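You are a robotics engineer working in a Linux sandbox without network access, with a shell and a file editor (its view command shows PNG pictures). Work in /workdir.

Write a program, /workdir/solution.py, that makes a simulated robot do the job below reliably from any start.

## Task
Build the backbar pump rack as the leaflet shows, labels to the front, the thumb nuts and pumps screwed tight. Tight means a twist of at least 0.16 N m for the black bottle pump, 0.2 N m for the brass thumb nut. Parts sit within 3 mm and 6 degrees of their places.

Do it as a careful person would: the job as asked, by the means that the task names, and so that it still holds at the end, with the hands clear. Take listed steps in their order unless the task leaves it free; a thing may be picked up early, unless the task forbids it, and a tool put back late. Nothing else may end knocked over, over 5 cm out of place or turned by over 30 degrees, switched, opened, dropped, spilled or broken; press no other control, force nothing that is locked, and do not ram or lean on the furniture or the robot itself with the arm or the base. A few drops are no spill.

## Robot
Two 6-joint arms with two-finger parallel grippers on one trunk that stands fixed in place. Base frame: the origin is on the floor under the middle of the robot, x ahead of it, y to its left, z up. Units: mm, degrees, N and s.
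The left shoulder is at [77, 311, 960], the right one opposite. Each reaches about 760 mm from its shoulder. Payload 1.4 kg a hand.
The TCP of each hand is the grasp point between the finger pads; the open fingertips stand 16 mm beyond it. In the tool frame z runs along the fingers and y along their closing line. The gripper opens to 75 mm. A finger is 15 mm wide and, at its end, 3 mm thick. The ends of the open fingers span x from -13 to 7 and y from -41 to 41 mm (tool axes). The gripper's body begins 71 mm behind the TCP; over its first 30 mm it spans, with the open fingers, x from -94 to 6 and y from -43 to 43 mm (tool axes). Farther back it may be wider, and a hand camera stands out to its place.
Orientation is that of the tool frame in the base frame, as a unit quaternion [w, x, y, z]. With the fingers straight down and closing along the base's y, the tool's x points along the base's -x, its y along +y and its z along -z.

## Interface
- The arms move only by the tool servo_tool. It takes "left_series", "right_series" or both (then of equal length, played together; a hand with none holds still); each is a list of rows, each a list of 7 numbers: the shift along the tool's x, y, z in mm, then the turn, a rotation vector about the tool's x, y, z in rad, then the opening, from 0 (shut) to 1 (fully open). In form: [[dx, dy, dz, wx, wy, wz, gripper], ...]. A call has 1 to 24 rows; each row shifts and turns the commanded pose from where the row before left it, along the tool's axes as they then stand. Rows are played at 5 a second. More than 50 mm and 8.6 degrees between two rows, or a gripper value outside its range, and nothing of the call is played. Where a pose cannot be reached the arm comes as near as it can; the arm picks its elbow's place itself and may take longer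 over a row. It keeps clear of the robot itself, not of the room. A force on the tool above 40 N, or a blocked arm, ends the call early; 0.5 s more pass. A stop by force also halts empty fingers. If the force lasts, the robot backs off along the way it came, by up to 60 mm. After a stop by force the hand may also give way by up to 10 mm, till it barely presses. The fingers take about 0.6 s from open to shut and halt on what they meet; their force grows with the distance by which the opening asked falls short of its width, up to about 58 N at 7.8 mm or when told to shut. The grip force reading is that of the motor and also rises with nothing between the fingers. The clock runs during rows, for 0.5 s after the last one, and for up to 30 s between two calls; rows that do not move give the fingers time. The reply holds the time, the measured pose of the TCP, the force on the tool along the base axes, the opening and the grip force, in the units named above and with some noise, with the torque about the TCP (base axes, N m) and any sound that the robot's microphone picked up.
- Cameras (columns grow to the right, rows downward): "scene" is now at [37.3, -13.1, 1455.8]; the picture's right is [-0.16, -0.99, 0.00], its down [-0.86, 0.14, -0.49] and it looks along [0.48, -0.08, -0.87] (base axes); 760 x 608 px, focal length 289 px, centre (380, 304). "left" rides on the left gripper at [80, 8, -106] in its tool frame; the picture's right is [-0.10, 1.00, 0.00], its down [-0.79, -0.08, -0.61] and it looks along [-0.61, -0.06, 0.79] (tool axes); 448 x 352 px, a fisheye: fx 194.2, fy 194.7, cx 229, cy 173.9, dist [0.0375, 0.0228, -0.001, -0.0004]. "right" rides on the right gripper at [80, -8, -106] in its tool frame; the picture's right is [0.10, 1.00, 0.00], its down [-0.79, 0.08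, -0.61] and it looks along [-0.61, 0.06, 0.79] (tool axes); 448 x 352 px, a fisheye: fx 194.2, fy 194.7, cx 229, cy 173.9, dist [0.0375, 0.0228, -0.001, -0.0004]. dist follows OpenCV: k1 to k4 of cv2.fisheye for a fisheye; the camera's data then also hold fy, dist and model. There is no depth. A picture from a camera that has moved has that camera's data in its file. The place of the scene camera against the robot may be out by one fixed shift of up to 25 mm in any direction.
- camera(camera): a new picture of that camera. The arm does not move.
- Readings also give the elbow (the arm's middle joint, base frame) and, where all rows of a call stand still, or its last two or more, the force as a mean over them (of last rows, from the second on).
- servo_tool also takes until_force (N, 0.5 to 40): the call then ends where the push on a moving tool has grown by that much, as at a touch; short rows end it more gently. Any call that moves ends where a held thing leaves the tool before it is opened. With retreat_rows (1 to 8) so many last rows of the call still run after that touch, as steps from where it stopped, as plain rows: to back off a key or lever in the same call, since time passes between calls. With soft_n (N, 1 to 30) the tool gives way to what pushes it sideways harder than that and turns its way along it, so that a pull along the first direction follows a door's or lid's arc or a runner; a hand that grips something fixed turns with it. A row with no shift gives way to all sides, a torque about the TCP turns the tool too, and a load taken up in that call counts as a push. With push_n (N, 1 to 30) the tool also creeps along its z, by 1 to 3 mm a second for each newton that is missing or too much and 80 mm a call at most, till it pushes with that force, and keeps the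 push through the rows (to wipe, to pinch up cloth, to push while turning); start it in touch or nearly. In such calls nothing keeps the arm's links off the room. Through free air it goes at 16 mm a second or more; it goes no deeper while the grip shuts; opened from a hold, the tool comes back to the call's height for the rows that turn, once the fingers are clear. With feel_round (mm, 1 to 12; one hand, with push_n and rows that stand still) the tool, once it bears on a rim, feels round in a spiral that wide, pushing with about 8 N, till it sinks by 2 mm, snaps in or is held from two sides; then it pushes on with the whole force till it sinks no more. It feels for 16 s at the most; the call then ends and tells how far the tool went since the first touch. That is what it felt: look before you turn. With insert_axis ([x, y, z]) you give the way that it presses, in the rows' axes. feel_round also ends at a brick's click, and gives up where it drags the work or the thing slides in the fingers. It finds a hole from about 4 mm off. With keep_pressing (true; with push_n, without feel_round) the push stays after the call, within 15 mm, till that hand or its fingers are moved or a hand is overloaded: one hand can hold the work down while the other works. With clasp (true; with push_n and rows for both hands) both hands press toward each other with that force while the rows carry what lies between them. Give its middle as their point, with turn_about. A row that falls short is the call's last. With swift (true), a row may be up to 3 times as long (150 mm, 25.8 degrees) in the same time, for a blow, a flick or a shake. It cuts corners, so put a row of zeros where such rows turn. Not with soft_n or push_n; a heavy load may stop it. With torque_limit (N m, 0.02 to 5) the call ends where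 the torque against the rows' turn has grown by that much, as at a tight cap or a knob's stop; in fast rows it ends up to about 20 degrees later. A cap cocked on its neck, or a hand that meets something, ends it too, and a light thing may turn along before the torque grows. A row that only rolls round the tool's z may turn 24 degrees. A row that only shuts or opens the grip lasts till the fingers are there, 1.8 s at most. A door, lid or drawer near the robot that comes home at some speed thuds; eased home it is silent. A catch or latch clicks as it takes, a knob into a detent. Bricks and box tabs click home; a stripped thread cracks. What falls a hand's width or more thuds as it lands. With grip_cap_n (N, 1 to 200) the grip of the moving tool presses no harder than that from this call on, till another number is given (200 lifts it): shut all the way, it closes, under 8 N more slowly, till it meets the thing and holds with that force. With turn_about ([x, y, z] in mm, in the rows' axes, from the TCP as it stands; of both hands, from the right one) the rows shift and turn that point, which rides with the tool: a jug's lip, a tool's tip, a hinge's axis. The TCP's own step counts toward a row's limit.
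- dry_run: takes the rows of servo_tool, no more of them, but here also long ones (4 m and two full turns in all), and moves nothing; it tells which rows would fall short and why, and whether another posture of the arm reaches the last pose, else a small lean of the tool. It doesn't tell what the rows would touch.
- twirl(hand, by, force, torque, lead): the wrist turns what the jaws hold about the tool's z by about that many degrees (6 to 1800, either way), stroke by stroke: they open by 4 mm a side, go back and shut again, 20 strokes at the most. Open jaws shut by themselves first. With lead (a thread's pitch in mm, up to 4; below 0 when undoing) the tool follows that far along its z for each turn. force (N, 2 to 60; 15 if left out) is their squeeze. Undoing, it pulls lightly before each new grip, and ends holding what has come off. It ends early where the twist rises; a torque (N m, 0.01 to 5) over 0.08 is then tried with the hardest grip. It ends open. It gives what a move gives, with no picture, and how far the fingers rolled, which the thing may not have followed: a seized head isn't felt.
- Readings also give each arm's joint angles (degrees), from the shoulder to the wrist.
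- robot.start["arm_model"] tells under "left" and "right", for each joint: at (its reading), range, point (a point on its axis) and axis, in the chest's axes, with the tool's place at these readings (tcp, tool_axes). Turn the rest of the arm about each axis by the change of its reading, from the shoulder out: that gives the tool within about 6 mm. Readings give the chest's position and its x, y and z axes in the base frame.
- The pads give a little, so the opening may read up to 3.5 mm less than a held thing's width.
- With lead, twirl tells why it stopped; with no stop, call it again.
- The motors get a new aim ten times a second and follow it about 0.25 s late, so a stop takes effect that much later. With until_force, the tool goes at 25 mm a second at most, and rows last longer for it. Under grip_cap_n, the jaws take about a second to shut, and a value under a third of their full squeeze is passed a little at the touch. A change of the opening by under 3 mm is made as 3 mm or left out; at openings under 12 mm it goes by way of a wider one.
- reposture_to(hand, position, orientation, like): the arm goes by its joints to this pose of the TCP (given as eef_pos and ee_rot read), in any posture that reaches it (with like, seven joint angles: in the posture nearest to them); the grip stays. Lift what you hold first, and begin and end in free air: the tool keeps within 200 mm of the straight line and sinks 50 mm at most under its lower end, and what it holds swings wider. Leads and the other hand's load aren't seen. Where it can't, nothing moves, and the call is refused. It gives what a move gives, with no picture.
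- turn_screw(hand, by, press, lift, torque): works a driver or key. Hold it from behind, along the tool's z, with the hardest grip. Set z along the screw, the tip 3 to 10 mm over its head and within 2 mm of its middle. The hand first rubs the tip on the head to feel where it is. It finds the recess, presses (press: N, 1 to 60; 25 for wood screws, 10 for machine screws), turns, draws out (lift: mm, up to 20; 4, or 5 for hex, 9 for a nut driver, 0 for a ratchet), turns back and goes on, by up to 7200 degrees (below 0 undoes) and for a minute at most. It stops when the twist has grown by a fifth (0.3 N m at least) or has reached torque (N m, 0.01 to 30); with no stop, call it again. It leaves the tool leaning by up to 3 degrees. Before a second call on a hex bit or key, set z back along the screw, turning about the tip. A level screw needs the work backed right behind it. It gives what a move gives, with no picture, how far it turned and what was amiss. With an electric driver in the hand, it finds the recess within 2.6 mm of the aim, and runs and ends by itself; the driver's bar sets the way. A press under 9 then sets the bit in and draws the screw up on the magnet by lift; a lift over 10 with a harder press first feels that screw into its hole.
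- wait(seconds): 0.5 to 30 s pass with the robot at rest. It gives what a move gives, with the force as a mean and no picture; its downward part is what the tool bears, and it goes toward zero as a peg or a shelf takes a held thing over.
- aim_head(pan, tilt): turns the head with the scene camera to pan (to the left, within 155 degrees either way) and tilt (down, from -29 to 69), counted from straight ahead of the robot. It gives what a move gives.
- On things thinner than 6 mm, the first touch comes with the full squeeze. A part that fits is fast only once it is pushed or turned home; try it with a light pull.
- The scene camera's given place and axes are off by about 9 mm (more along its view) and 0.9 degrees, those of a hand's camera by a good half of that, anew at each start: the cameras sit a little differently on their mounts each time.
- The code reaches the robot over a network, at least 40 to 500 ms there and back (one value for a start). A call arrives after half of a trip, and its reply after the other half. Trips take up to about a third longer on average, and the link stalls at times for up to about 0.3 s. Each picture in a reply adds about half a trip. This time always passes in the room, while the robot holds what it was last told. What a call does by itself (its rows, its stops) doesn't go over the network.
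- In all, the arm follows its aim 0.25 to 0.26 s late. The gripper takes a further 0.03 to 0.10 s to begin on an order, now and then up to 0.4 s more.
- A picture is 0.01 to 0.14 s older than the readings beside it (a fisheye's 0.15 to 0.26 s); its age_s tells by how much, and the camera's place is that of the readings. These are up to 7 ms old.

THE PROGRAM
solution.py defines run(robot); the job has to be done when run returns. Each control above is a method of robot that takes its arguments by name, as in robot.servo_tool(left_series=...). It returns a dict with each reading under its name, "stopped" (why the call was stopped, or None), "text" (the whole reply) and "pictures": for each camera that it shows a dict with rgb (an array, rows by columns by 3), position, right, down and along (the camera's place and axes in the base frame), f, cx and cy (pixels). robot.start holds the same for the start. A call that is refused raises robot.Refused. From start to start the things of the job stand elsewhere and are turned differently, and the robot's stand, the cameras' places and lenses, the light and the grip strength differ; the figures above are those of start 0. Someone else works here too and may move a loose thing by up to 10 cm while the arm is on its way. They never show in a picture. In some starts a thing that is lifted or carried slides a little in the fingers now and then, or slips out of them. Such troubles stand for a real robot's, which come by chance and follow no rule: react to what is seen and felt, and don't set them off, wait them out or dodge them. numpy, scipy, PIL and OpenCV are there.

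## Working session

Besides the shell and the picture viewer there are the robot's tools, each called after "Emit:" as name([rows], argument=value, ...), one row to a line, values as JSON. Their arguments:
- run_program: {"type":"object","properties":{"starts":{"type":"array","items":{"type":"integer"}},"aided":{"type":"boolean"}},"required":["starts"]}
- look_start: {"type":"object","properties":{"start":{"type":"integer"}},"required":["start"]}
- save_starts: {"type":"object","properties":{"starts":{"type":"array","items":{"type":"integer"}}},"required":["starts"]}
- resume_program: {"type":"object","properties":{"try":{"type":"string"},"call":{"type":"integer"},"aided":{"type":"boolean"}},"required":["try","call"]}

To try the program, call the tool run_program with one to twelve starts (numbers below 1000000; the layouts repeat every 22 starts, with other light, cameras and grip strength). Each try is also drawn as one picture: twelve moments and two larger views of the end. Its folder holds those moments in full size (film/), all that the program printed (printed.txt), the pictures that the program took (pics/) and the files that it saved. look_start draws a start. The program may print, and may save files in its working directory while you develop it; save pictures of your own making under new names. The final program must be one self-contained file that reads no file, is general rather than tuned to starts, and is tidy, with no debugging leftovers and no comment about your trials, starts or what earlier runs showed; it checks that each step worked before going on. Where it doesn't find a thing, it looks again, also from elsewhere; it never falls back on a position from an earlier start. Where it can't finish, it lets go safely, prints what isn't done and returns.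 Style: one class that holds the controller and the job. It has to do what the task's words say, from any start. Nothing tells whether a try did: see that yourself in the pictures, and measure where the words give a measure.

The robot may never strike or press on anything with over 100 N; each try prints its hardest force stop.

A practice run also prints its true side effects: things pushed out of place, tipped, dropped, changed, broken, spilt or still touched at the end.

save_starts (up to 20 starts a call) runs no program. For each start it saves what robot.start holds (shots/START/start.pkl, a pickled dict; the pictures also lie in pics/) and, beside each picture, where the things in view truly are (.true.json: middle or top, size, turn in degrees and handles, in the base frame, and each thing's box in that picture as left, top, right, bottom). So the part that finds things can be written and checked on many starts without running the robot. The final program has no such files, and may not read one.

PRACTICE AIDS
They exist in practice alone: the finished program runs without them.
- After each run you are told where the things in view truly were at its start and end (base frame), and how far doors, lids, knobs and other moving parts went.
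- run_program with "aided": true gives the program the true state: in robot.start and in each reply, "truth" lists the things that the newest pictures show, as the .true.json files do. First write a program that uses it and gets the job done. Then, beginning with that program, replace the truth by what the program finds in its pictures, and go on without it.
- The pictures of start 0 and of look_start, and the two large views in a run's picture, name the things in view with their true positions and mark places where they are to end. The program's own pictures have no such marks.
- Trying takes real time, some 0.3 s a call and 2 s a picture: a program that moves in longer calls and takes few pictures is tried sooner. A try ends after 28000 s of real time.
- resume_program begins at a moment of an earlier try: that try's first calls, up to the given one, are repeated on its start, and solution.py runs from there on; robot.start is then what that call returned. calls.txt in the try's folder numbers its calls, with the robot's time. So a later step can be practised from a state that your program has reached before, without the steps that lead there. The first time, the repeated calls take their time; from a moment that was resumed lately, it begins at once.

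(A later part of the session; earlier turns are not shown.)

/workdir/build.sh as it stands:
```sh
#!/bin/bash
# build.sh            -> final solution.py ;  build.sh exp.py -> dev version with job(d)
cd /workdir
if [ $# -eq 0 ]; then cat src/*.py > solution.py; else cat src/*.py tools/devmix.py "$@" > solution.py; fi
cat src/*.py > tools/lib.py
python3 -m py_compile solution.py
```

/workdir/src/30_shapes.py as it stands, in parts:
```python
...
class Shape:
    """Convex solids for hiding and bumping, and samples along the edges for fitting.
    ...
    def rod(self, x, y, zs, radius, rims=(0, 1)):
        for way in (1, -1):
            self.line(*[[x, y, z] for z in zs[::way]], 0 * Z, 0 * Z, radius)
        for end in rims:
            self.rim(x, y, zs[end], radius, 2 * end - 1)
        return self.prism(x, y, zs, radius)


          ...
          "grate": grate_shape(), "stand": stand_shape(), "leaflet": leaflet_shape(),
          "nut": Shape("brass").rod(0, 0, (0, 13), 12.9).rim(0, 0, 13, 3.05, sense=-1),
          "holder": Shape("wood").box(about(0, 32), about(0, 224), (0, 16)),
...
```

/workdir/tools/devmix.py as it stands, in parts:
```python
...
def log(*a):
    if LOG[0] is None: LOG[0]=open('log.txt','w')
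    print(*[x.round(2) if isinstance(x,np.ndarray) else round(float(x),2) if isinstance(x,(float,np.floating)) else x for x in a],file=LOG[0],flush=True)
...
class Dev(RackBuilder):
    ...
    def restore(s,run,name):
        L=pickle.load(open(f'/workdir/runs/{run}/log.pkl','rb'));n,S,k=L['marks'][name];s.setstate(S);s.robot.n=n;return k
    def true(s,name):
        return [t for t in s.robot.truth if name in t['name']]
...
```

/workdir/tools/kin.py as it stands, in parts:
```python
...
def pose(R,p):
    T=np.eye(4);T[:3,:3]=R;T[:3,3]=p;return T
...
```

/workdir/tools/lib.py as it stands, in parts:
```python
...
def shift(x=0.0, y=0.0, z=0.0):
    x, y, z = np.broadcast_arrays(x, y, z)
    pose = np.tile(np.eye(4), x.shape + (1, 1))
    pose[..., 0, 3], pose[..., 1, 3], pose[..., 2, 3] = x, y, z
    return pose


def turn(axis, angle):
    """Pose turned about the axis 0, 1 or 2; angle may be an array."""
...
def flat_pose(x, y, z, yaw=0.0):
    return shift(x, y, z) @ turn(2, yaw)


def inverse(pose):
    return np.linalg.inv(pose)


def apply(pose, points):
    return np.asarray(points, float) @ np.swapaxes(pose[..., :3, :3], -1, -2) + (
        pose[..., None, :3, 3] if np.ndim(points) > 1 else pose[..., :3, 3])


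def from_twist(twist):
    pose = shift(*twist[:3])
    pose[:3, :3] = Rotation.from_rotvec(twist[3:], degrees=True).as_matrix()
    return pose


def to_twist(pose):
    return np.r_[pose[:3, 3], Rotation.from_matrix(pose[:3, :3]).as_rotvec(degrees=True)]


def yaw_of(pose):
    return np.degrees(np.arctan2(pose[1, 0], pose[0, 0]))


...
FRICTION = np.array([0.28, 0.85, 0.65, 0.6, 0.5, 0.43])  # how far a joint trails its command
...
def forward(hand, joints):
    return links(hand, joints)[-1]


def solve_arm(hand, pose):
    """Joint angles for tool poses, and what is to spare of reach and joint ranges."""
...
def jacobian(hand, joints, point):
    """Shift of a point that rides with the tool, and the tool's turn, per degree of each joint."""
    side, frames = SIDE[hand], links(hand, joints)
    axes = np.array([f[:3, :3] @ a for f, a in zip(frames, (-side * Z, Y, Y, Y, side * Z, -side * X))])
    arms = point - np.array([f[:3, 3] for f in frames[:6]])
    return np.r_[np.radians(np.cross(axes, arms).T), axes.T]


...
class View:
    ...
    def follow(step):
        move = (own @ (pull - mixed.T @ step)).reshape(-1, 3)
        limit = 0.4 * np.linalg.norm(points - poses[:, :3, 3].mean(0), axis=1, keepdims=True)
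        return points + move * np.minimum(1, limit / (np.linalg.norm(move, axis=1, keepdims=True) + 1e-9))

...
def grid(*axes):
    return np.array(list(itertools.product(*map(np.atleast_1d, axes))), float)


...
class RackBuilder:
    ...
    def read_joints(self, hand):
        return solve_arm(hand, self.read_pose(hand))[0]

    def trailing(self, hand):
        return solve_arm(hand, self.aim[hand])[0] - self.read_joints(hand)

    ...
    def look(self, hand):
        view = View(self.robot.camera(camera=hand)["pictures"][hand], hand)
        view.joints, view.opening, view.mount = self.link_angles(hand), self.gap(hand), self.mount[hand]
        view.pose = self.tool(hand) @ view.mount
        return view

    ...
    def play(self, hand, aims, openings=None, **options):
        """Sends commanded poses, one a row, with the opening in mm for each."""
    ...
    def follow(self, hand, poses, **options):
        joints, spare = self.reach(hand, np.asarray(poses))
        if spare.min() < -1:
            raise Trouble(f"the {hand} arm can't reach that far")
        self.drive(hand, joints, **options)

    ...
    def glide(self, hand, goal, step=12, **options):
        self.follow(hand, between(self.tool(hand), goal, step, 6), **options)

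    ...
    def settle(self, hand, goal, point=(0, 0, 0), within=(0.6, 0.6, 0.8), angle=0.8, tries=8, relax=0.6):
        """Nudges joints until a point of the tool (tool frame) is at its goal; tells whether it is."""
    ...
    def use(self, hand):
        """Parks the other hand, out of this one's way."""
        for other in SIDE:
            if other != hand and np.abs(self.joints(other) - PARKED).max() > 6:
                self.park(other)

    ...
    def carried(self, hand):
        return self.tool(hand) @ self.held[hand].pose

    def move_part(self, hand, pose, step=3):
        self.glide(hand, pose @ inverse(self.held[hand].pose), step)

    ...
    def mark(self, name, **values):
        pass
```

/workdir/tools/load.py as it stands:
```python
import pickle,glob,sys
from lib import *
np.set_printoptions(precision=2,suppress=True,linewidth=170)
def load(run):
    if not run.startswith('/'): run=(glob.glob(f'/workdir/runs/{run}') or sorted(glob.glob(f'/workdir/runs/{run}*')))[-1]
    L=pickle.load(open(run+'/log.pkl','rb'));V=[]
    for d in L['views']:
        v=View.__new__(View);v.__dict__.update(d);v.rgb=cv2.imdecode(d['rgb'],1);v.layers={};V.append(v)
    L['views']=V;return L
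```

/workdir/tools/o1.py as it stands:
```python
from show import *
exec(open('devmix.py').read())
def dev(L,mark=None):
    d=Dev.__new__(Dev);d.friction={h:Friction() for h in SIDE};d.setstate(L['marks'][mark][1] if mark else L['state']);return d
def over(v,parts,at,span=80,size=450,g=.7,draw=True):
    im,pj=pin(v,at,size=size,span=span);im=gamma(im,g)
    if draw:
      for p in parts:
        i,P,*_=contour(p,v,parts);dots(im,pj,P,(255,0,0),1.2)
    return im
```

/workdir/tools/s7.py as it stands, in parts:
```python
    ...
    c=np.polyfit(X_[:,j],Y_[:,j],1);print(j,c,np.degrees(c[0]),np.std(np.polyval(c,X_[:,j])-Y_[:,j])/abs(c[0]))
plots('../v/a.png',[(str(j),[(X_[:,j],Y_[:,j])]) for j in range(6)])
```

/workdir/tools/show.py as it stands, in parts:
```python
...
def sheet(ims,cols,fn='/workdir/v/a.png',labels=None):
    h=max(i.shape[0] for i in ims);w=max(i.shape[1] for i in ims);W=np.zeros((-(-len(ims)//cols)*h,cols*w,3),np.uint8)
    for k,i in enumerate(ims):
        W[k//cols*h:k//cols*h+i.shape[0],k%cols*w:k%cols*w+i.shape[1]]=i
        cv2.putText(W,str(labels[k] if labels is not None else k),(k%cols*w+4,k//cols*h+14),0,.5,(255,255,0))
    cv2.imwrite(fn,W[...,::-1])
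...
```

Emit:
resume_program(try="016_start1", call=156, aided=true)

```text
start 1: the program ran to its end; ended at 305 s after 25 calls; force stops 0; side effects: rinse flask is still touched; rack nut is still touched; picture: runs/017_start1/film.png
truly, at the start (base frame, mm): purple backbar bottle middle [544.0, 145.0, 801.0], turned -5.0 degrees; purple name tag middle [352.0, 23.0, 763.0], turned -97.0 degrees; orange backbar bottle middle [641.0, 284.0, 801.0], turned -100.0 degrees; orange name tag middle [343.0, -48.0, 763.0], turned -97.0 degrees; green backbar bottle middle [446.0, 326.0, 801.0], turned -152.0 degrees; green name tag middle [360.0, 95.0, 763.0], turned -97.0 degrees; white keeper plate middle [421.0, -215.0, 756.0], turned -2.0 degrees; black drip pan middle [566.0, -313.0, 748.0], turned 2.0 degrees; steel drip grate middle [507.0, -420.0, 752.0], turned -7.0 degrees; black bottle pump middle [379.0, 248.0, 816.0], turned -90.0 degrees; black bottle pump middle [454.0, 248.0, 816.0], turned -90.0 degrees; black bottle pump middle [529.0, 248.0, 816.0], turned -90.0 degrees; brass thumb nut middle [301.0, -325.0, 746.0], turned -99.0 degrees; brass thumb nut middle [356.0, -314.0, 746.0], turned -72.0 degrees; wooden plate rest middle [421.0, -215.0, 747.0], turned -92.0 degrees; small yellow t-shirt middle [438.0, 558.0, 770.0], its own corners (two of the hem, then the upper outer ends) [[422.0, 593.0, 748.0], [420.0, 566.0, 741.0], [352.0, 501.0, 741.0], [538.0, 587.0, 741.0]], the middle of its top edge [463.0, 516.0, 741.0], 21% lying open
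truly, at the end (base frame, mm): purple backbar bottle middle [517.0, 37.0, 809.0], turned -89.0 degrees; purple name tag middle [352.0, 23.0, 763.0], turned -97.0 degrees; orange backbar bottle middle [517.0, -35.0, 809.0], turned -91.0 degrees; orange name tag middle [343.0, -48.0, 763.0], turned -97.0 degrees; green backbar bottle middle [517.0, -107.0, 810.0], turned 91.0 degrees; green name tag middle [360.0, 95.0, 763.0], turned -97.0 degrees; white keeper plate middle [517.0, -34.0, 850.0], turned 90.0 degrees; black drip pan middle [566.0, -313.0, 748.0], turned 2.0 degrees; steel drip grate middle [507.0, -420.0, 752.0], turned -7.0 degrees; black bottle pump middle [379.0, 248.0, 816.0], turned -90.0 degrees; black bottle pump middle [454.0, 248.0, 816.0], turned -90.0 degrees; black bottle pump middle [529.0, 248.0, 816.0], turned -90.0 degrees; brass thumb nut middle [506.0, -135.0, 861.0], turned -141.0 degrees; brass thumb nut middle [356.0, -314.0, 746.0], turned -72.0 degrees; steel pump rack middle [474.0, -35.0, 801.0], turned -90.0 degrees; wooden plate rest middle [421.0, -215.0, 747.0], turned -92.0 degrees
```

```bash
cd /workdir; grep -v nudge runs/017_start1/log.txt | grep -v '^left\|^chest\|^head' | cut -c1-300
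```

```text
158 touch [ 0.94 -0.95  9.88 -0.15 -0.32  0.06] [ 0.27  0.71  0.52 -0.74 -0.28  0.43] [1.8, -1.1, 2.9] [-0.12, 0.06, 0.01] [(array([ 519., -156.,  128.]), -62.0, 0)]
   [call 159 stopped: None ['the right tool went since the first touch: [-2.8, 6.0, -0.4]'] ]
time_s: 283.8
right_eef_pos: [512.3, -155.4, 881.7]
right_ee_rot: [0.335, -0.594, 0.685, 0.256]
right_ft_force: [-0.9, -2.1, 5.8]
right_mean force: [0.6, -0.89, 5.55]
right_wrist_torque: [0.03, -0.1, 0.08]
right_opening: 24.2
right_finger_force: 16.2
right_joint angles: [6.4, 34.5, 0.0, 89.1, 36.2, 43.4, -66.7]
right_elbow: [228.0, -281.0, 1178.2]
right joints allow a turn about the tool's z of: [190.0, -50.0]
the right tool went since the first touch: [-2.8, 6.0, -0.4]
160 felt [ 3.83  5.58  8.62 -1.38 -6.15  0.33] [ 0.07  5.39 -9.52 10.77  1.54 -0.27] [-0.9, -2.1, 5.8] [0.03, -0.1, 0.08] [(array([ 517., -150.,  129.]), -62.0, 5)]
162 still [ 3.87  5.8   8.62 -1.38 -6.15  0.32] [ 0.04  5.41 -9.56 10.81  1.54 -0.31] [-0.7, -1.6, 5.5] [-0.04, -0.1, 0.0] [(array([ 517., -149.,  129.]), -62.0, 5)]
163 wiggle 4 0 [ 3.95  5.83  8.57 -1.19 -5.77  0.42] [ -0.03   5.96 -10.4   10.65   1.52  -0.26] [-3.5, -2.0, 4.5] [-0.01, -0.12, 0.03] 
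164 back [ 3.98  5.98  8.68 -1.14 -5.88  0.3 ] [ 0.04  5.15 -9.06 10.25  1.6  -0.36] [1.4, -2.4, 5.2] [-0.02, -0.02, 0.02] 
165 wiggle -4 0 [ 4.66  6.74  7.63 -1.41 -6.3   0.44] [-0.03  4.46 -8.24 10.58  1.58 -0.28] [4.6, -1.4, 6.6] [-0.09, -0.03, 0.03] 
166 back [ 4.6   6.88  7.42 -1.42 -6.2   0.47] [-0.12  5.31 -9.7  11.13  1.51 -0.33] [-2.2, -0.5, 4.1] [-0.04, -0.14, 0.01] 
167 wiggle 0 4 [ 0.5  16.73  0.23 -0.86 -3.93  0.49] [ -0.73   5.03 -10.18   9.93   0.68  -0.76] [-0.7, -0.3, 2.4] [0.05, -0.08, 0.0] 
168 back [-0.08 14.67  0.23 -0.86 -3.93  0.5 ] [-0.96  4.88 -9.95 10.07  0.65 -1.08] [-2.3, 0.0, 2.4] [0.0, -0.09, -0.06] 
169 wiggle 0 -4 [-1.   14.11  0.03 -0.9  -3.97  0.66] [ -1.34   4.94 -10.13  10.47   0.61  -1.39] [-2.6, 2.2, 2.5] [0.0, -0.09, -0.02] 
170 back [-0.75 15.46  0.12 -0.79 -3.97  0.69] [ -0.97   4.97 -10.15  10.03   0.77  -0.87] [-2.4, 0.0, 2.4] [-0.04, -0.1, 0.01] 
171 wiggle 0 0 [-0.75 15.46  0.12 -0.79 -3.97  0.69] [ -0.97   4.97 -10.15  10.03   0.77  -0.87] [-1.4, 0.8, 3.8] [-0.03, -0.08, 0.02] 
172 back [-0.74 15.47  0.12 -0.75 -3.97  0.6 ] [ -0.96   5.   -10.2   10.12   0.79  -0.99] [-1.8, 0.5, 2.4] [-0.02, -0.13, 0.05] 
173 end [-0.74 15.47  0.12 -0.75 -3.97  0.6 ] [ -0.96   5.   -10.2   10.12   0.79  -0.99] [-1.8, 0.5, 2.4] [-0.02, -0.13, 0.05] [(array([ 507., -143.,  120.]), -62.0, 7)]
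MARK felt call 173
175 turned [  0.54  18.66   0.15   1.5    0.21 -19.1 ] [ 0.3  -0.86  1.31 -1.71  1.67 -0.16] [4.2, -1.1, 4.7] [0.07, 0.05, 0.1] [(array([ 507., -141.,  120.]), -81.0, 8)]
177 turned [  1.57  21.    -0.01   1.03   0.75 -38.71] [ 0.3  -0.85  1.69 -2.41  1.35  0.03] [1.9, -0.4, 5.2] [-0.02, 0.03, 0.03] [(array([ 506., -139.,  120.]), -100.0, 9)]
179 turned [  2.94  22.68  -0.01   0.5    0.5  -58.89] [ 0.09 -0.6   1.35 -1.96  0.51 -0.3 ] [-1.9, -1.6, 4.2] [-0.01, 0.0, 0.07] [(array([ 506., -137.,  120.]), -121.0, 9)]
181 turned [  4.53  24.78   0.51   0.21   0.57 -79.01] [-0.02  0.57  0.51 -1.16  0.38 -0.25] [-2.9, -0.7, 3.4] [0.04, -0.03, 0.08] [(array([ 506., -135.,  121.]), -141.0, 9)]
cpu 0.6 robot 304.9 calls 181
```

```bash
cd /workdir/tools && python3 - <<'E'
from o1 import *
L=load('017_start1');C=L['calls'];hand='right'
rows=[];aim=None
for n,name,kw,r in C:
    if name!='servo_tool' or n<161 or n>172: continue
    P=shift(*r['right_eef_pos']);P[:3,:3]=Rotation.from_quat(r['right_ee_rot'],scalar_first=True).as_matrix()
    if aim is None: aim=shift(0,0,-14)@P@turn(1,0)
    for row in kw['right_series']: aim=aim@from_twist(np.r_[row[:3],np.degrees(row[3:6])])
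    q=solve_arm(hand,P)[0];J=jacobian(hand,q,P[:3,3]);w=np.r_[r['right_ft_force'],r['right_wrist_torque']]
    tau=np.degrees(J[:3]).T@w[:3]/1000+J[3:].T@w[3:]
    print(n,solve_arm(hand,aim)[0]-q,tau)
E
```

```text
161 [ 0.    1.13  1.55 -2.68  0.    0.  ] [-0.62 -2.48 -1.46 -0.24 -0.24 -0.07]
163 [-0.07  1.54  0.87 -2.86 -0.02  0.05] [-0.37 -1.83 -0.35  0.4  -0.27  0.02]
164 [-0.    0.87  2.06 -3.24  0.06 -0.05] [-1.27 -2.42 -1.88 -0.55 -0.04 -0.12]
165 [-0.08  0.31  2.72 -2.91  0.05  0.03] [-1.27 -3.31 -3.28 -1.34 -0.08 -0.28]
166 [-0.17  1.03  1.41 -2.36 -0.02 -0.02] [ 0.11 -1.78 -0.68  0.09 -0.35 -0.03]
167 [-0.75  0.74  0.92 -3.57 -0.79 -0.43] [-0.03 -1.08 -0.56 -0.06 -0.24 -0.03]
168 [-1.    0.6   1.16 -3.42 -0.89 -0.77] [ 0.28 -0.95 -0.09  0.27 -0.29  0.07]
169 [-1.4   0.67  0.99 -3.01 -0.99 -1.11] [ 1.34 -0.99 -0.11  0.27 -0.63  0.07]
170 [-1.01  0.69  0.96 -3.46 -0.76 -0.56] [ 0.37 -0.94 -0.06  0.29 -0.27  0.02]
171 [-1.01  0.69  0.96 -3.46 -0.76 -0.56] [ 0.58 -1.63 -0.78 -0.   -0.48 -0.01]
172 [-1.    0.72  0.91 -3.37 -0.75 -0.68] [ 0.54 -1.03 -0.3   0.11 -0.34 -0.05]
```

```bash
cd /workdir
python3 - <<'E'
def sub(f,a,b,n=1):
    s=open(f).read();assert a in s,(f,a);open(f,'w').write(s.replace(a,b) if n==0 else s.replace(a,b,n))
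sub('/workdir/src/30_shapes.py','Shape("brass").rod(0, 0, (0, 13), 12.9).rim','Shape("brass").rod(0, 0, (5, 13), 12.9).rod(0, 0, (0, 5), 7, rims=(0,)).rim')
E
cat > tools/ex11.py <<'E'
def tr(d,n): return [(np.round(apply(shift(z=-740),t['centre']),1),t['yaw'],t['tilt']) for t in d.true(n)][:1]
def job(d):
    k=d.restore('016_start1','nut hover');hand,goal=k['hand'],k['goal'];held=d.held[hand]
    def rep(*w,look=True):
        if look: d.look(hand)
        m=to_twist(inverse(seat)@d.carried(hand))
        log(d.robot.n,*w,m,d.trailing(hand),d.reply[hand+'_ft_force'],d.reply[hand+'_wrist_torque'],tr(d,'nut') if look else '');return m
    seat=shift(*goal[:3,3])
    for dx,dy in ((0,-1.5),(0,-2.5),(-1,-2.5),(-1,-1.5),(0,-3.5),(-1,-3.5),(-2,-2.5),(1,-2.5)):
        g=shift(dx,dy)@goal
        d.move_part(hand,shift(z=18)@g,3);m=rep('up',look=False)
        if m[2]<12: break
        d.move_part(hand,shift(z=12)@g,2)
        d.settle(hand,shift(z=12)@g@inverse(held.pose),held.pose[:3,3],(.5,.5,1.5),tries=4)
        d.glide(hand,shift(z=5)@g@inverse(held.pose),2,free=False);m=rep('down',dx,dy)
        if m[2]<8.5: break
    d.mark('in',hand=hand,goal=goal)
    if m[2]>12: return
    now=d.carried(hand);a=yaw_of(now)
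    for k in range(4):
        d.follow(hand,flat_pose(*now[:2,3],now[2,3]-3,a-20*k-np.arange(4,21,4))@inverse(held.pose),free=False);rep('turned')
    d.mark('stroke',hand=hand,goal=goal)
    A=d.aim[hand]
    for t in np.r_[np.eye(6),-np.eye(6)]*[6,6,6,3,3,3]:
        d.play(hand,[A@from_twist(t/2),A@from_twist(t)]);rep('push',t,look=False)
    d.play(hand,[A]);rep('end')
E
./build.sh tools/ex11.py
```

```text
(no output)
```

Emit:
resume_program(try="016_start1", call=156, aided=true)

```text
start 1: the program ran to its end; ended at 350 s after 77 calls; force stops 0; side effects: rack nut is still touched; picture: runs/018_start1/film.png
truly, at the start (base frame, mm): purple backbar bottle middle [544.0, 145.0, 801.0], turned -5.0 degrees; purple name tag middle [352.0, 23.0, 763.0], turned -97.0 degrees; orange backbar bottle middle [641.0, 284.0, 801.0], turned -100.0 degrees; orange name tag middle [343.0, -48.0, 763.0], turned -97.0 degrees; green backbar bottle middle [446.0, 326.0, 801.0], turned -152.0 degrees; green name tag middle [360.0, 95.0, 763.0], turned -97.0 degrees; white keeper plate middle [421.0, -215.0, 756.0], turned -2.0 degrees; black drip pan middle [566.0, -313.0, 748.0], turned 2.0 degrees; steel drip grate middle [507.0, -420.0, 752.0], turned -7.0 degrees; black bottle pump middle [379.0, 248.0, 816.0], turned -90.0 degrees; black bottle pump middle [454.0, 248.0, 816.0], turned -90.0 degrees; black bottle pump middle [529.0, 248.0, 816.0], turned -90.0 degrees; brass thumb nut middle [301.0, -325.0, 746.0], turned -99.0 degrees; brass thumb nut middle [356.0, -314.0, 746.0], turned -72.0 degrees; wooden plate rest middle [421.0, -215.0, 747.0], turned -92.0 degrees; small yellow t-shirt middle [438.0, 558.0, 770.0], its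 own corners (two of the hem, then the upper outer ends) [[422.0, 593.0, 748.0], [420.0, 566.0, 741.0], [352.0, 501.0, 741.0], [538.0, 587.0, 741.0]], the middle of its top edge [463.0, 516.0, 741.0], 21% lying open
truly, at the end (base frame, mm): purple backbar bottle middle [517.0, 37.0, 809.0], turned -89.0 degrees; purple name tag middle [352.0, 23.0, 763.0], turned -97.0 degrees; orange backbar bottle middle [517.0, -35.0, 809.0], turned -91.0 degrees; orange name tag middle [343.0, -48.0, 763.0], turned -97.0 degrees; green backbar bottle middle [517.0, -107.0, 809.0], turned 90.0 degrees; green name tag middle [360.0, 95.0, 763.0], turned -97.0 degrees; white keeper plate middle [517.0, -34.0, 850.0], turned 90.0 degrees; black drip pan middle [566.0, -313.0, 748.0], turned 2.0 degrees; steel drip grate middle [507.0, -420.0, 752.0], turned -7.0 degrees; black bottle pump middle [379.0, 248.0, 816.0], turned -90.0 degrees; black bottle pump middle [454.0, 248.0, 816.0], turned -90.0 degrees; black bottle pump middle [529.0, 248.0, 816.0], turned -90.0 degrees; brass thumb nut middle [524.0, -157.0, 868.0], turned -142.0 degrees; brass thumb nut middle [356.0, -314.0, 746.0], turned -72.0 degrees; wooden plate rest middle [421.0, -215.0, 747.0], turned -92.0 degrees; steel pump rack middle [474.0, -35.0, 801.0], turned -90.0 degrees
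```

```bash
cd /workdir; grep -v nudge runs/018_start1/log.txt | cut -c1-260
```

```text
157 up [-1.4  -1.14 16.68  0.07  0.58 37.15] [-0.19 -0.85 -0.42 -0.14 -0.7   0.04] [-1.1, 0.0, -1.9] [-0.02, -0.04, -0.01] 
164 down 0 -1.5 [ 0.28 -2.08  9.38  0.29 -0.51 37.18] [ 0.41  1.01 -0.9  -0.05  0.5  -0.01] [-4.8, -0.4, 0.0] [0.02, -0.08, -0.01] [(array([ 518., -158.,  128.]), -62.0, 0)]
165 up [ 2.6  -2.25 18.48  0.11 -0.51 37.02] [ 0.26 -0.86 -0.74  0.71  0.25 -0.09] [1.2, -0.9, -1.6] [0.05, -0.05, 0.02] 
172 down 0 -2.5 [ 0.9  -2.37  9.64 -0.01 -0.28 36.97] [-0.02  0.72  0.2   0.05 -0.36 -0.56] [-5.3, -0.2, 0.6] [0.0, 0.01, 0.01] [(array([ 519., -158.,  128.]), -62.0, 0)]
173 up [-0.64 -2.49 16.38  0.13  0.36 37.04] [ 0.06 -1.65 -0.56  0.41 -0.25 -0.46] [0.4, 0.0, -2.4] [-0.02, -0.01, -0.01] 
176 down -1 -2.5 [ 2.   -2.22  9.76 -0.26 -0.83 37.29] [ 0.09  0.66  0.57 -0.59 -0.22 -0.12] [4.0, -0.6, 2.5] [-0.03, 0.08, 0.03] [(array([ 519., -158.,  129.]), -62.0, 1)]
177 up [-1.76 -2.94 15.01 -0.06  0.27 37.16] [ 0.39 -1.34 -1.01  0.59 -0.35  0.36] [-5.0, 0.2, -1.5] [0.04, -0.11, -0.02] 
184 down -1 -1.5 [ 2.33 -2.27 10.64 -0.18 -0.83 37.19] [-0.37  0.52  0.6  -0.77 -0.87  0.19] [-0.7, 0.0, 0.5] [-0.04, 0.03, -0.02] [(array([ 519., -157.,  129.]), -62.0, 1)]
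185 up [ 0.75 -5.49 19.47  0.18  0.07 36.85] [-0.29 -0.99 -0.52  0.09 -0.77 -0.36] [-2.3, 0.5, -2.4] [-0.04, -0.03, 0.01] 
192 down 0 -3.5 [ 2.17 -3.38  9.54 -0.17 -0.89 37.06] [ 0.14  0.91 -0.11  0.02  0.34 -0.25] [-2.8, -0.3, 1.6] [-0.03, -0.02, -0.05] [(array([ 519., -159.,  129.]), -62.0, 1)]
193 up [-1.51 -3.96 14.82 -0.2   0.2  37.25] [ 0.2  -1.44 -0.91  0.64  0.12 -0.04] [-0.3, 0.2, -2.5] [0.0, -0.02, -0.03] 
198 down -1 -3.5 [-0.22 -2.3   9.98  0.08 -0.87 37.29] [-0.16  0.86 -0.21  0.1  -0.69 -0.16] [1.9, -0.2, 1.6] [-0.02, 0.02, 0.04] [(array([ 517., -157.,  129.]), -62.0, 0)]
199 up [-4.68 -2.77 15.46  0.34  0.57 37.29] [ 0.2  -1.57 -0.95  0.29  0.49  0.6 ] [-0.3, -0.9, -1.9] [0.02, -0.09, 0.01] 
203 down -2 -2.5 [-0.32 -0.91  9.23 -0.13 -0.72 37.07] [-0.02  0.72 -0.1   0.09 -0.41 -0.46] [1.7, 0.0, 3.8] [-0.11, 0.02, -0.01] [(array([ 517., -156.,  128.]), -62.0, 1)]
204 up [ 2.8  -2.27 20.92 -0.13 -0.36 36.97] [-0.35  0.27 -0.52  0.52 -0.79 -0.59] [-4.3, 1.5, -1.2] [-0.06, -0.05, -0.04] 
211 down 1 -2.5 [ 3.91 -2.79 10.19 -0.18 -0.91 37.18] [ 0.28  0.62  0.18 -0.28  0.19 -0.17] [0.5, 0.2, 0.7] [0.03, 0.05, -0.03] [(array([ 522., -159.,  129.]), -62.0, 1)]
MARK in call 211
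213 turned [ 6.2  -1.14  9.94  0.5  -0.22 17.46] [ 0.35 -1.53  0.65 -0.71  0.73  0.2 ] [4.3, -0.3, -0.9] [0.03, 0.05, 0.05] [(array([ 524., -158.,  128.]), -82.0, 1)]
215 turned [ 5.96 -1.71 10.05  0.14 -0.58 -2.38] [ 0.29 -1.18  0.08 -0.21  0.42  0.5 ] [4.2, -0.5, -0.7] [0.03, 0.06, 0.05] [(array([ 524., -159.,  128.]), -102.0, 1)]
217 turned [  5.43  -1.47   9.92   0.44  -0.11 -22.22] [ 0.45 -1.22  0.24 -0.53  0.9   0.45] [3.5, 1.4, -0.2] [-0.06, 0.05, 0.02] [(array([ 523., -158.,  128.]), -122.0, 1)]
219 turned [  4.42  -0.24  10.04   0.34  -0.22 -42.17] [ 0.16  0.48 -0.9   0.57  0.56  0.46] [-5.9, -2.9, -0.5] [0.02, 0.02, 0.08] [(array([ 522., -158.,  128.]), -142.0, 1)]
MARK stroke call 219
220 push [6. 0. 0. 0. 0. 0.] [  4.28   0.32  10.07   0.32  -0.47 -42.22] [ 0.23  0.2   0.47 -0.33  0.45  0.58] [1.8, 0.3, 1.7] [0.02, 0.11, 0.09] 
221 push [0. 6. 0. 0. 0. 0.] [  4.62   4.92  10.45   0.29  -0.27 -42.32] [ 0.23  0.47 -0.85  0.51  0.46  0.43] [-1.9, -2.2, -0.8] [0.02, -0.07, 0.03] 
222 push [0. 0. 6. 0. 0. 0.] [  6.01   2.65   9.56   0.37  -0.22 -42.53] [-0.37  1.13 -0.86 -0.24 -0.03 -0.23] [-3.9, 0.1, 0.3] [0.0, 0.04, -0.02] 
223 push [0. 0. 0. 3. 0. 0.] [  4.48  -1.67  10.36  -1.8   -0.77 -44.5 ] [ 0.24  0.35 -0.55  0.08  0.51  0.25] [-3.3, -2.1, -0.7] [0.05, -0.04, 0.05] 
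224 push [0. 0. 0. 0. 3. 0.] [  2.28   1.8   10.31  -1.08   2.18 -42.63] [-0.48  0.64 -1.1   0.62 -0.61 -0.21] [-4.6, -0.6, -0.6] [-0.02, -0.07, -0.07] 
225 push [0. 0. 0. 0. 0. 3.] [  8.06   3.84   8.13   1.76   0.84 -44.07] [-0.2  -0.84  0.86 -0.34  0.28  0.57] [2.9, 1.7, -0.1] [-0.06, 0.02, 0.01] 
226 push [-6. -0. -0. -0. -0. -0.] [  8.39   3.13   9.19   0.74   0.33 -42.92] [-0.21 -0.3  -0.78  0.84  0.27 -0.83] [-2.0, -0.4, -1.6] [0.04, -0.05, -0.07] 
227 push [-0. -6. -0. -0. -0. -0.] [  9.05   0.78   7.55   0.73  -0.18 -42.76] [-0.56 -0.94  0.61  0.48 -0.11 -0.75] [4.9, 2.6, -0.9] [-0.01, 0.06, -0.03] 
228 push [-0. -0. -6. -0. -0. -0.] [  8.29   3.3    9.24   0.85  -0.31 -42.62] [ 0.07 -1.58  0.65  1.34  0.43 -0.17] [4.1, 0.8, -2.9] [0.1, -0.08, 0.04] 
229 push [-0. -0. -0. -3. -0. -0.] [  7.77   3.83   6.81   1.87   0.63 -40.86] [-0.44 -0.87  0.58 -0.07 -0.63 -0.3 ] [3.1, 1.8, -1.2] [0.0, -0.01, -0.08] 
230 push [-0. -0. -0. -0. -3. -0.] [  9.59   0.74   6.97   1.16  -2.32 -42.72] [ 0.24 -1.08  1.08 -0.68  0.48  0.05] [4.3, 1.6, 0.3] [-0.02, 0.12, -0.01] 
231 push [-0. -0. -0. -0. -0. -3.] [  6.57  -1.65   9.93  -1.52  -1.18 -41.15] [ 0.15  0.09 -0.43  0.46 -0.2  -0.41] [-0.5, -0.3, 0.6] [0.08, 0.05, -0.03] 
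233 end [  6.94  -1.27  10.05  -0.24  -0.68 -42.58] [ 0.03  0.   -0.26  0.4  -0.34  0.56] [-1.3, -0.8, -1.1] [-0.02, -0.05, -0.03] [(array([ 524., -157.,  128.]), -142.0, 1)]
cpu 0.9 robot 349.2 calls 233
```

```bash
cd /workdir/tools && cat ex4.py ex5.py ex6.py c1.py | cut -c1-200; ls ../runs/007_start13 ../runs/008_start13
```

```text
def park(d,h): d.glide(h,shift(250,480*SIDE[h],1000)@pointing(40*SIDE[h],10),40)
def calib(d,centre):
    V=[]
    for h in SIDE:
        park(d,h)
    for h in SIDE:
        s=SIDE[h]
        for x,y,z,az,tilt,roll in [(330,330,1000,-20,10,0),(430,330,1010,-50,35,20),(520,260,1020,-55,50,-15),(480,150,1040,-10,55,25),(380,120,1000,15,30,-20),(330,30,990,-5,15,25),(450,0,1010,20,45,
            T=shift(x+centre[0]-524,s*y+centre[1],z)@pointing(az*s,tilt)@turn(2,roll)
            d.glide(h,T,40,8,rest=1);V.append(d.look(h))
        park(d,h)
    t=time.process_time();P,e=d.calibrate(V);print('calib',len(P),e,time.process_time()-t,d.errors)
def job(d):
    rack=np.array(min(t['centre'] for t in d.true('bottle pump')))+[95,-283,-15]
    calib(d,rack)
    rng=np.random.default_rng(0);h='right'
    d.glide(h,shift(500,-280,1000)@pointing(10,45),40)
    for i in range(14):
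        T=shift(*(np.array([570,-280,900])+rng.uniform(-1,1,3)*[50,50,30]))@pointing(rng.uniform(-25,25),rng.uniform(42,52))
        d.glide(h,T);out=[]
        n=d.robot.n;e0=d.tool(h)[:3,3]-T[:3,3]
        ok=d.settle(h,T);print(ok,d.robot.n-n,'first',e0,'end',d.tool(h)[:3,3]-T[:3,3],to_twist(d.tool(h)@inverse(T))[3:],d.trailing(h))
    # photograph the left gripper
    d.glide('right',shift(400,-250,1050)@pointing(10,45),40)
    for k,(L,Rr) in enumerate([(shift(430,110,1010)@pointing(-30,10),shift(430,-70,1130)@pointing(60,65)),
        (shift(430,110,1010)@pointing(50,10),None),(shift(430,110,1010)@pointing(-100,10),None),(shift(470,110,1060)@pointing(-10,50),None),(shift(470,90,1080)@pointing(-70,60),None)]):
        d.glide('left',L,40,rest=1)
        if Rr is not None: d.glide('right',Rr,40,rest=1)
        for o in ([75,0] if k in(0,2) else [30]):
            d.set_opening('left',o);v=d.look('right');v.other=d.tool('left');v.other_opening=d.reply['left_opening']
            if k in (0,1): d.look('left')
def job(d):
    calib(d,[574,65])
    def peek(h,at,az,tilt,dist,off=12):
        R=pointing(az,tilt);cam=np.array(at)-(R@turn(1,-off))[:3,2]*dist
        T=shift(*(cam-apply(R,[80,8*SIDE[h],-106])))@R
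        if solve_arm(h,T)[1]<3: print('unreach',at,az,tilt);return
        c=d.tool(h)
        if np.linalg.norm(c[:3,3]-T[:3,3])>130:
            d.glide(h,shift(z=max(0,930-c[2,3]))@c,40);d.glide(h,shift(z=max(0,930-T[2,3]))@T,40,8)
        d.glide(h,T,30,rest=1);d.look(h).at=at
    h='right'
    for at in [(429,-301,747),(591,-307,750),(560,-200,750),(460,-120,756)]:
        for az,tilt,dist,off in [(0,40,90,0),(-20,25,120,-10),(60,50,110,5)]: peek(h,at,az,tilt,dist,off)
    for az,tilt,dist,off in [(0,45,100,5),(45,35,110,0),(-10,25,130,-15)]: peek(h,(433,30,765),az,tilt,dist,off)
    for at,az,tilt,dist,off in [((520,0,752),10,40,110,-15),((560,-30,750),20,45,130,-10),((615,0,770),10,50,150,-20),((615,-55,850),10,60,110,15),((615,-55,850),45,55,110,10)]: peek(h,at,az,tilt,dist
    c=d.tool(h);d.glide(h,shift(z=100)@c);park(d,h)
    h='left'
    for at,az,tilt,dist,off in [((479,348,865),0,55,110,10),((479,348,865),-50,55,110,10),((479,348,865),50,55,120,10),((554,348,865),-20,40,130,-10),((411,222,850),-10,45,110,0),((411,222,810),-30,55
    c=d.tool(h);d.glide(h,shift(z=60)@c);park(d,h)
    v=View(d.robot.camera(camera='scene')['pictures']['scene']);d.note(v)
def job(d):
    for h in SIDE: d.swing(h,PARKED)
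    v=View(d.robot.camera(camera='scene')['pictures']['scene']);v.pose=shift(z=-TABLE_HEIGHT)@v.pose;d.note(v)
    inner=np.array([(x,y,8) for x in np.linspace(-68,68,6) for y in np.linspace(-128,128,10)])
    outer=np.array([(x,y,8) for x in np.linspace(-68,68,10) for y in (-146,146)]+[(x,y,8) for x in (-88,110) for y in np.linspace(-128,128,16)])
    g=guesses([v],'grey',inner,outer,(500,0),(300,600),np.arange(-60,61,5),cell=6)
    log([(s,to_twist(p)) for s,p in g]);F=g[0][1]
    for h in SIDE: d.base[h]=inverse(F)@d.base[h]
    v.pose=inverse(F)@v.pose
    V={h:d.take_tour(h) for h in SIDE}
    d.save();os.rename('log.pkl','raw.pkl')
    for h in SIDE: d.find_mount(h,V[h])
    t=time.process_time();d.calibrate(V['left']+V['right']);log('calib',d.points,d.error,time.process_time()-t,d.state[:18],d.state[18:36])
from load import *
def replay(run):
    L=load(run);d=RackBuilder.__new__(RackBuilder)
    rd=run;s=int(rd.split('start')[-1])%22
    d.reply=pickle.load(open(f'/workdir/shots/{s}/start.pkl','rb'));d.aim={h:d.read_pose(h) for h in SIDE};out=[]
    for n,name,kw,r in L['calls']:
        if name not in('servo_tool','wait'): continue
        q0={h:solve_arm(h,d.read_pose(h))[0] for h in SIDE};d.reply=r
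        for h in SIDE:
            if h+'_series' in kw or name=='wait':
                C=[solve_arm(h,d.aim[h])[0]]
                for row in kw.get(h+'_series',[]): d.aim[h]=d.aim[h]@from_twist(np.r_[row[:3],np.degrees(row[3:6])]);C.append(solve_arm(h,d.aim[h])[0])
                q,sp=solve_arm(h,d.read_pose(h))
                out.append(dict(n=n,h=h,C=np.array(C),q0=q0[h],q=q,gap=r[h+'_opening'],spare=sp,r=r,name=name))
    return L,out
if __name__=='__main__':
    L,O=replay(sys.argv[1])
    for o in O:
        if int(sys.argv[2])<=o['n']<=int(sys.argv[3]): print(o['n'],len(o['C'])-1,'%3d'%o['spare'],'dc',o['C'][-1]-o['C'][0],'dq',o['q']-o['q0'],'tr',o['C'][-1]-o['q'])
../runs/007_start13:
calls.txt
film
film.png
pics
printed.txt
solution.py

../runs/008_start13:
calls.txt
film
film.png
log.pkl
pics
printed.txt
solution.py
```

```bash
cd /workdir && cat > tools/ex12.py <<'E'
def job(d):
    k=d.restore('016_start1','nut hover');hand,goal=k['hand'],k['goal']
    d.move_part(hand,shift(-20,-30,60)@goal,6);q0=d.read_joints(hand);d.rec=[]
    def go(tag,*qs):
        d.play(hand,[forward(hand,q) for q in qs]);d.rec.append((tag,np.array(qs),{k:x for k,x in d.reply.items() if k.startswith(hand)}))
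    S=np.array([1,1,-1,1,-1,1.])
    go('pre',q0-2*S,q0-2*S)
    for a in np.r_[np.linspace(-2,0,5),np.arange(1,21)*.06]: go('A+',q0+a*S)
    for a in 1.2-np.arange(1,36)*.08: go('A-',q0+a*S)
    go('pre',q0-2*S,q0-2*S);go('pre',q0,q0)
    for a in np.arange(1,21)*.06: go('B+',q0+(a-.8*FRICTION)*S,q0+a*S)
    for i in range(3): go('still',*[q0+1.2*S]*10)
    rng=np.random.default_rng(0)
    for i in range(24):
        c=q0+rng.uniform(-1,1,6);s=rng.choice([-1,1],6);n=(1,3,8)[i%3]
        go('far',c-s*(2*FRICTION+1),c-s*(2*FRICTION+1));go('R%d'%n,*[c-s*(2*FRICTION+1)*(1-(k+1)/n)**2 for k in range(n)])
E
./build.sh tools/ex12.py
```

```text
(no output)
```

Emit:
resume_program(try="016_start1", call=156, aided=true)

```text
start 1: the program ran to its end; ended at 421 s after 135 calls; force stops 0; side effects: rack nut is still touched; picture: runs/019_start1/film.png
truly, at the start (base frame, mm): purple backbar bottle middle [544.0, 145.0, 801.0], turned -5.0 degrees; purple name tag middle [352.0, 23.0, 763.0], turned -97.0 degrees; orange backbar bottle middle [641.0, 284.0, 801.0], turned -100.0 degrees; orange name tag middle [343.0, -48.0, 763.0], turned -97.0 degrees; green backbar bottle middle [446.0, 326.0, 801.0], turned -152.0 degrees; green name tag middle [360.0, 95.0, 763.0], turned -97.0 degrees; white keeper plate middle [421.0, -215.0, 756.0], turned -2.0 degrees; black drip pan middle [566.0, -313.0, 748.0], turned 2.0 degrees; steel drip grate middle [507.0, -420.0, 752.0], turned -7.0 degrees; black bottle pump middle [379.0, 248.0, 816.0], turned -90.0 degrees; black bottle pump middle [454.0, 248.0, 816.0], turned -90.0 degrees; black bottle pump middle [529.0, 248.0, 816.0], turned -90.0 degrees; brass thumb nut middle [301.0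, -325.0, 746.0], turned -99.0 degrees; brass thumb nut middle [356.0, -314.0, 746.0], turned -72.0 degrees; wooden plate rest middle [421.0, -215.0, 747.0], turned -92.0 degrees; small yellow t-shirt middle [438.0, 558.0, 770.0], its own corners (two of the hem, then the upper outer ends) [[422.0, 593.0, 748.0], [420.0, 566.0, 741.0], [352.0, 501.0, 741.0], [538.0, 587.0, 741.0]], the middle of its top edge [463.0, 516.0, 741.0], 21% lying open
truly, at the end (base frame, mm): purple backbar bottle middle [517.0, 37.0, 809.0], turned -89.0 degrees; purple name tag middle [352.0, 23.0, 763.0], turned -97.0 degrees; orange backbar bottle middle [517.0, -35.0, 809.0], turned -91.0 degrees; orange name tag middle [343.0, -48.0, 763.0], turned -97.0 degrees; green backbar bottle middle [517.0, -107.0, 809.0], turned 90.0 degrees; green name tag middle [360.0, 95.0, 763.0], turned -97.0 degrees; white keeper plate middle [517.0, -34.0, 850.0], turned 90.0 degrees; black drip pan middle [566.0, -313.0, 748.0], turned 2.0 degrees; steel drip grate middle [507.0, -420.0, 752.0], turned -7.0 degrees; black bottle pump middle [379.0, 248.0, 816.0], turned -90.0 degrees; black bottle pump middle [454.0, 248.0, 816.0], turned -90.0 degrees; black bottle pump middle [529.0, 248.0, 816.0], turned -90.0 degrees; brass thumb nut middle [497.0, -200.0, 910.0], turned -64.0 degrees; brass thumb nut middle [356.0, -314.0, 746.0], turned -72.0 degrees; wooden plate rest middle [421.0, -215.0, 747.0], turned -92.0 degrees; steel pump rack middle [474.0, -35.0, 801.0], turned -90.0 degrees
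```

```bash
cd /workdir/tools && rm -f ../v/a.png && cat > c4.py <<'E'
from o1 import *
import matplotlib;matplotlib.use('Agg');import matplotlib.pyplot as plt
L=load(sys.argv[1]);R=L['state'][0]['rec'];hand='right'
def rd(r):
    P=shift(*r['right_eef_pos']);P[:3,:3]=Rotation.from_quat(r['right_ee_rot'],scalar_first=True).as_matrix();return solve_arm(hand,P)[0],np.array(r['right_joint angles'])[[0,1,3,4,5,6]]
C=np.array([r[1][-1] for r in R]);Q=np.array([rd(r[2])[0] for r in R]);J=np.array([rd(r[2])[1] for r in R]);T=[r[0] for r in R]
print((Q-J).mean(0),(Q-J).std(0))
f,ax=plt.subplots(3,2,figsize=(14,10));n=T.index('far')
for j,a in enumerate(ax.ravel()): a.plot(C[:n,j],'.-');a.plot(Q[:n,j],'.-');a.plot(J[:n,j]+(Q-J).mean(0)[j],'k.',ms=2);a.grid()
plt.tight_layout();plt.savefig('../v/a.png',dpi=80)
for t in('R1','R3','R8'):
    I=[i for i in range(len(T)) if T[i]==t];s=np.sign(C[I]-C[np.array(I)-1]);tr=(C-Q)[I]
    print(t,[ '%.2f%+.2f±%.2f'%(*np.linalg.lstsq(np.c_[s[:,j],np.ones(len(I))],tr[:,j],rcond=None)[0],np.sqrt(np.linalg.lstsq(np.c_[s[:,j],np.ones(len(I))],tr[:,j],rcond=None)[1].sum()/6)) for j in range(6)])
E
python3 c4.py 019 2>&1 | tail -8
```

```text
Traceback (most recent call last):
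  File "/workdir/tools/c4.py", line 2, in <module>
    import matplotlib;matplotlib.use('Agg');import matplotlib.pyplot as plt
    ^^^^^^^^^^^^^^^^^
ModuleNotFoundError: No module named 'matplotlib'
```

```bash
cd /workdir/tools && python3 - <<'E'
s=open('c4.py').read()
s=s.replace("import matplotlib;matplotlib.use('Agg');import matplotlib.pyplot as plt\n","""def plot(series,W=640,H=300):
    im=np.full((H,W,3),255,np.uint8);A=np.concatenate(series);lo,hi=A.min(),A.max();n=max(map(len,series))
    f=lambda y:np.c_[np.arange(len(y))*(W-20)/n+10,H-10-(np.asarray(y)-lo)/(hi-lo)*(H-20)].astype(np.int32)
    for g in np.arange(np.ceil(lo*2)/2,hi,.5): im[f([g])[0,1]]=215
    for y,c in zip(series,((0,0,255),(255,0,0),(0,0,0))):
        cv2.polylines(im,[f(y)],False,c);[cv2.circle(im,tuple(p.tolist()),2,c,-1) for p in f(y)]
    return im
""")
a=s.index('f,ax=');b=s.index("for t in(")
s=s[:a]+"n=T.index('far');sheet([plot([C[:n,j],Q[:n,j],J[:n,j]+(Q-J).mean(0)[j]]) for j in range(6)],2)\n"+s[b:]
open('c4.py','w').write(s)
E
python3 c4.py 019 2>&1 | tail -8
```

```text
[-0.01 -0.    0.01 -0.   -0.01 -0.01] [0.03 0.07 0.11 0.12 0.05 0.08]
R1 ['0.32+0.03±0.16', '1.22-0.67±0.61', '0.38+0.01±0.80', '0.49+0.08±0.38', '0.40-0.30±0.13', '0.18-0.04±0.27']
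R3 ['0.24-0.08±0.10', '1.02-0.34±0.33', '0.28-0.40±0.37', '0.45+0.49±0.38', '0.56-0.40±0.16', '0.18-0.31±0.18']
R8 ['0.26-0.03±0.09', '1.03-0.44±0.15', '0.38-0.28±0.39', '0.33+0.43±0.42', '0.60-0.26±0.11', '0.33-0.24±0.20']
```

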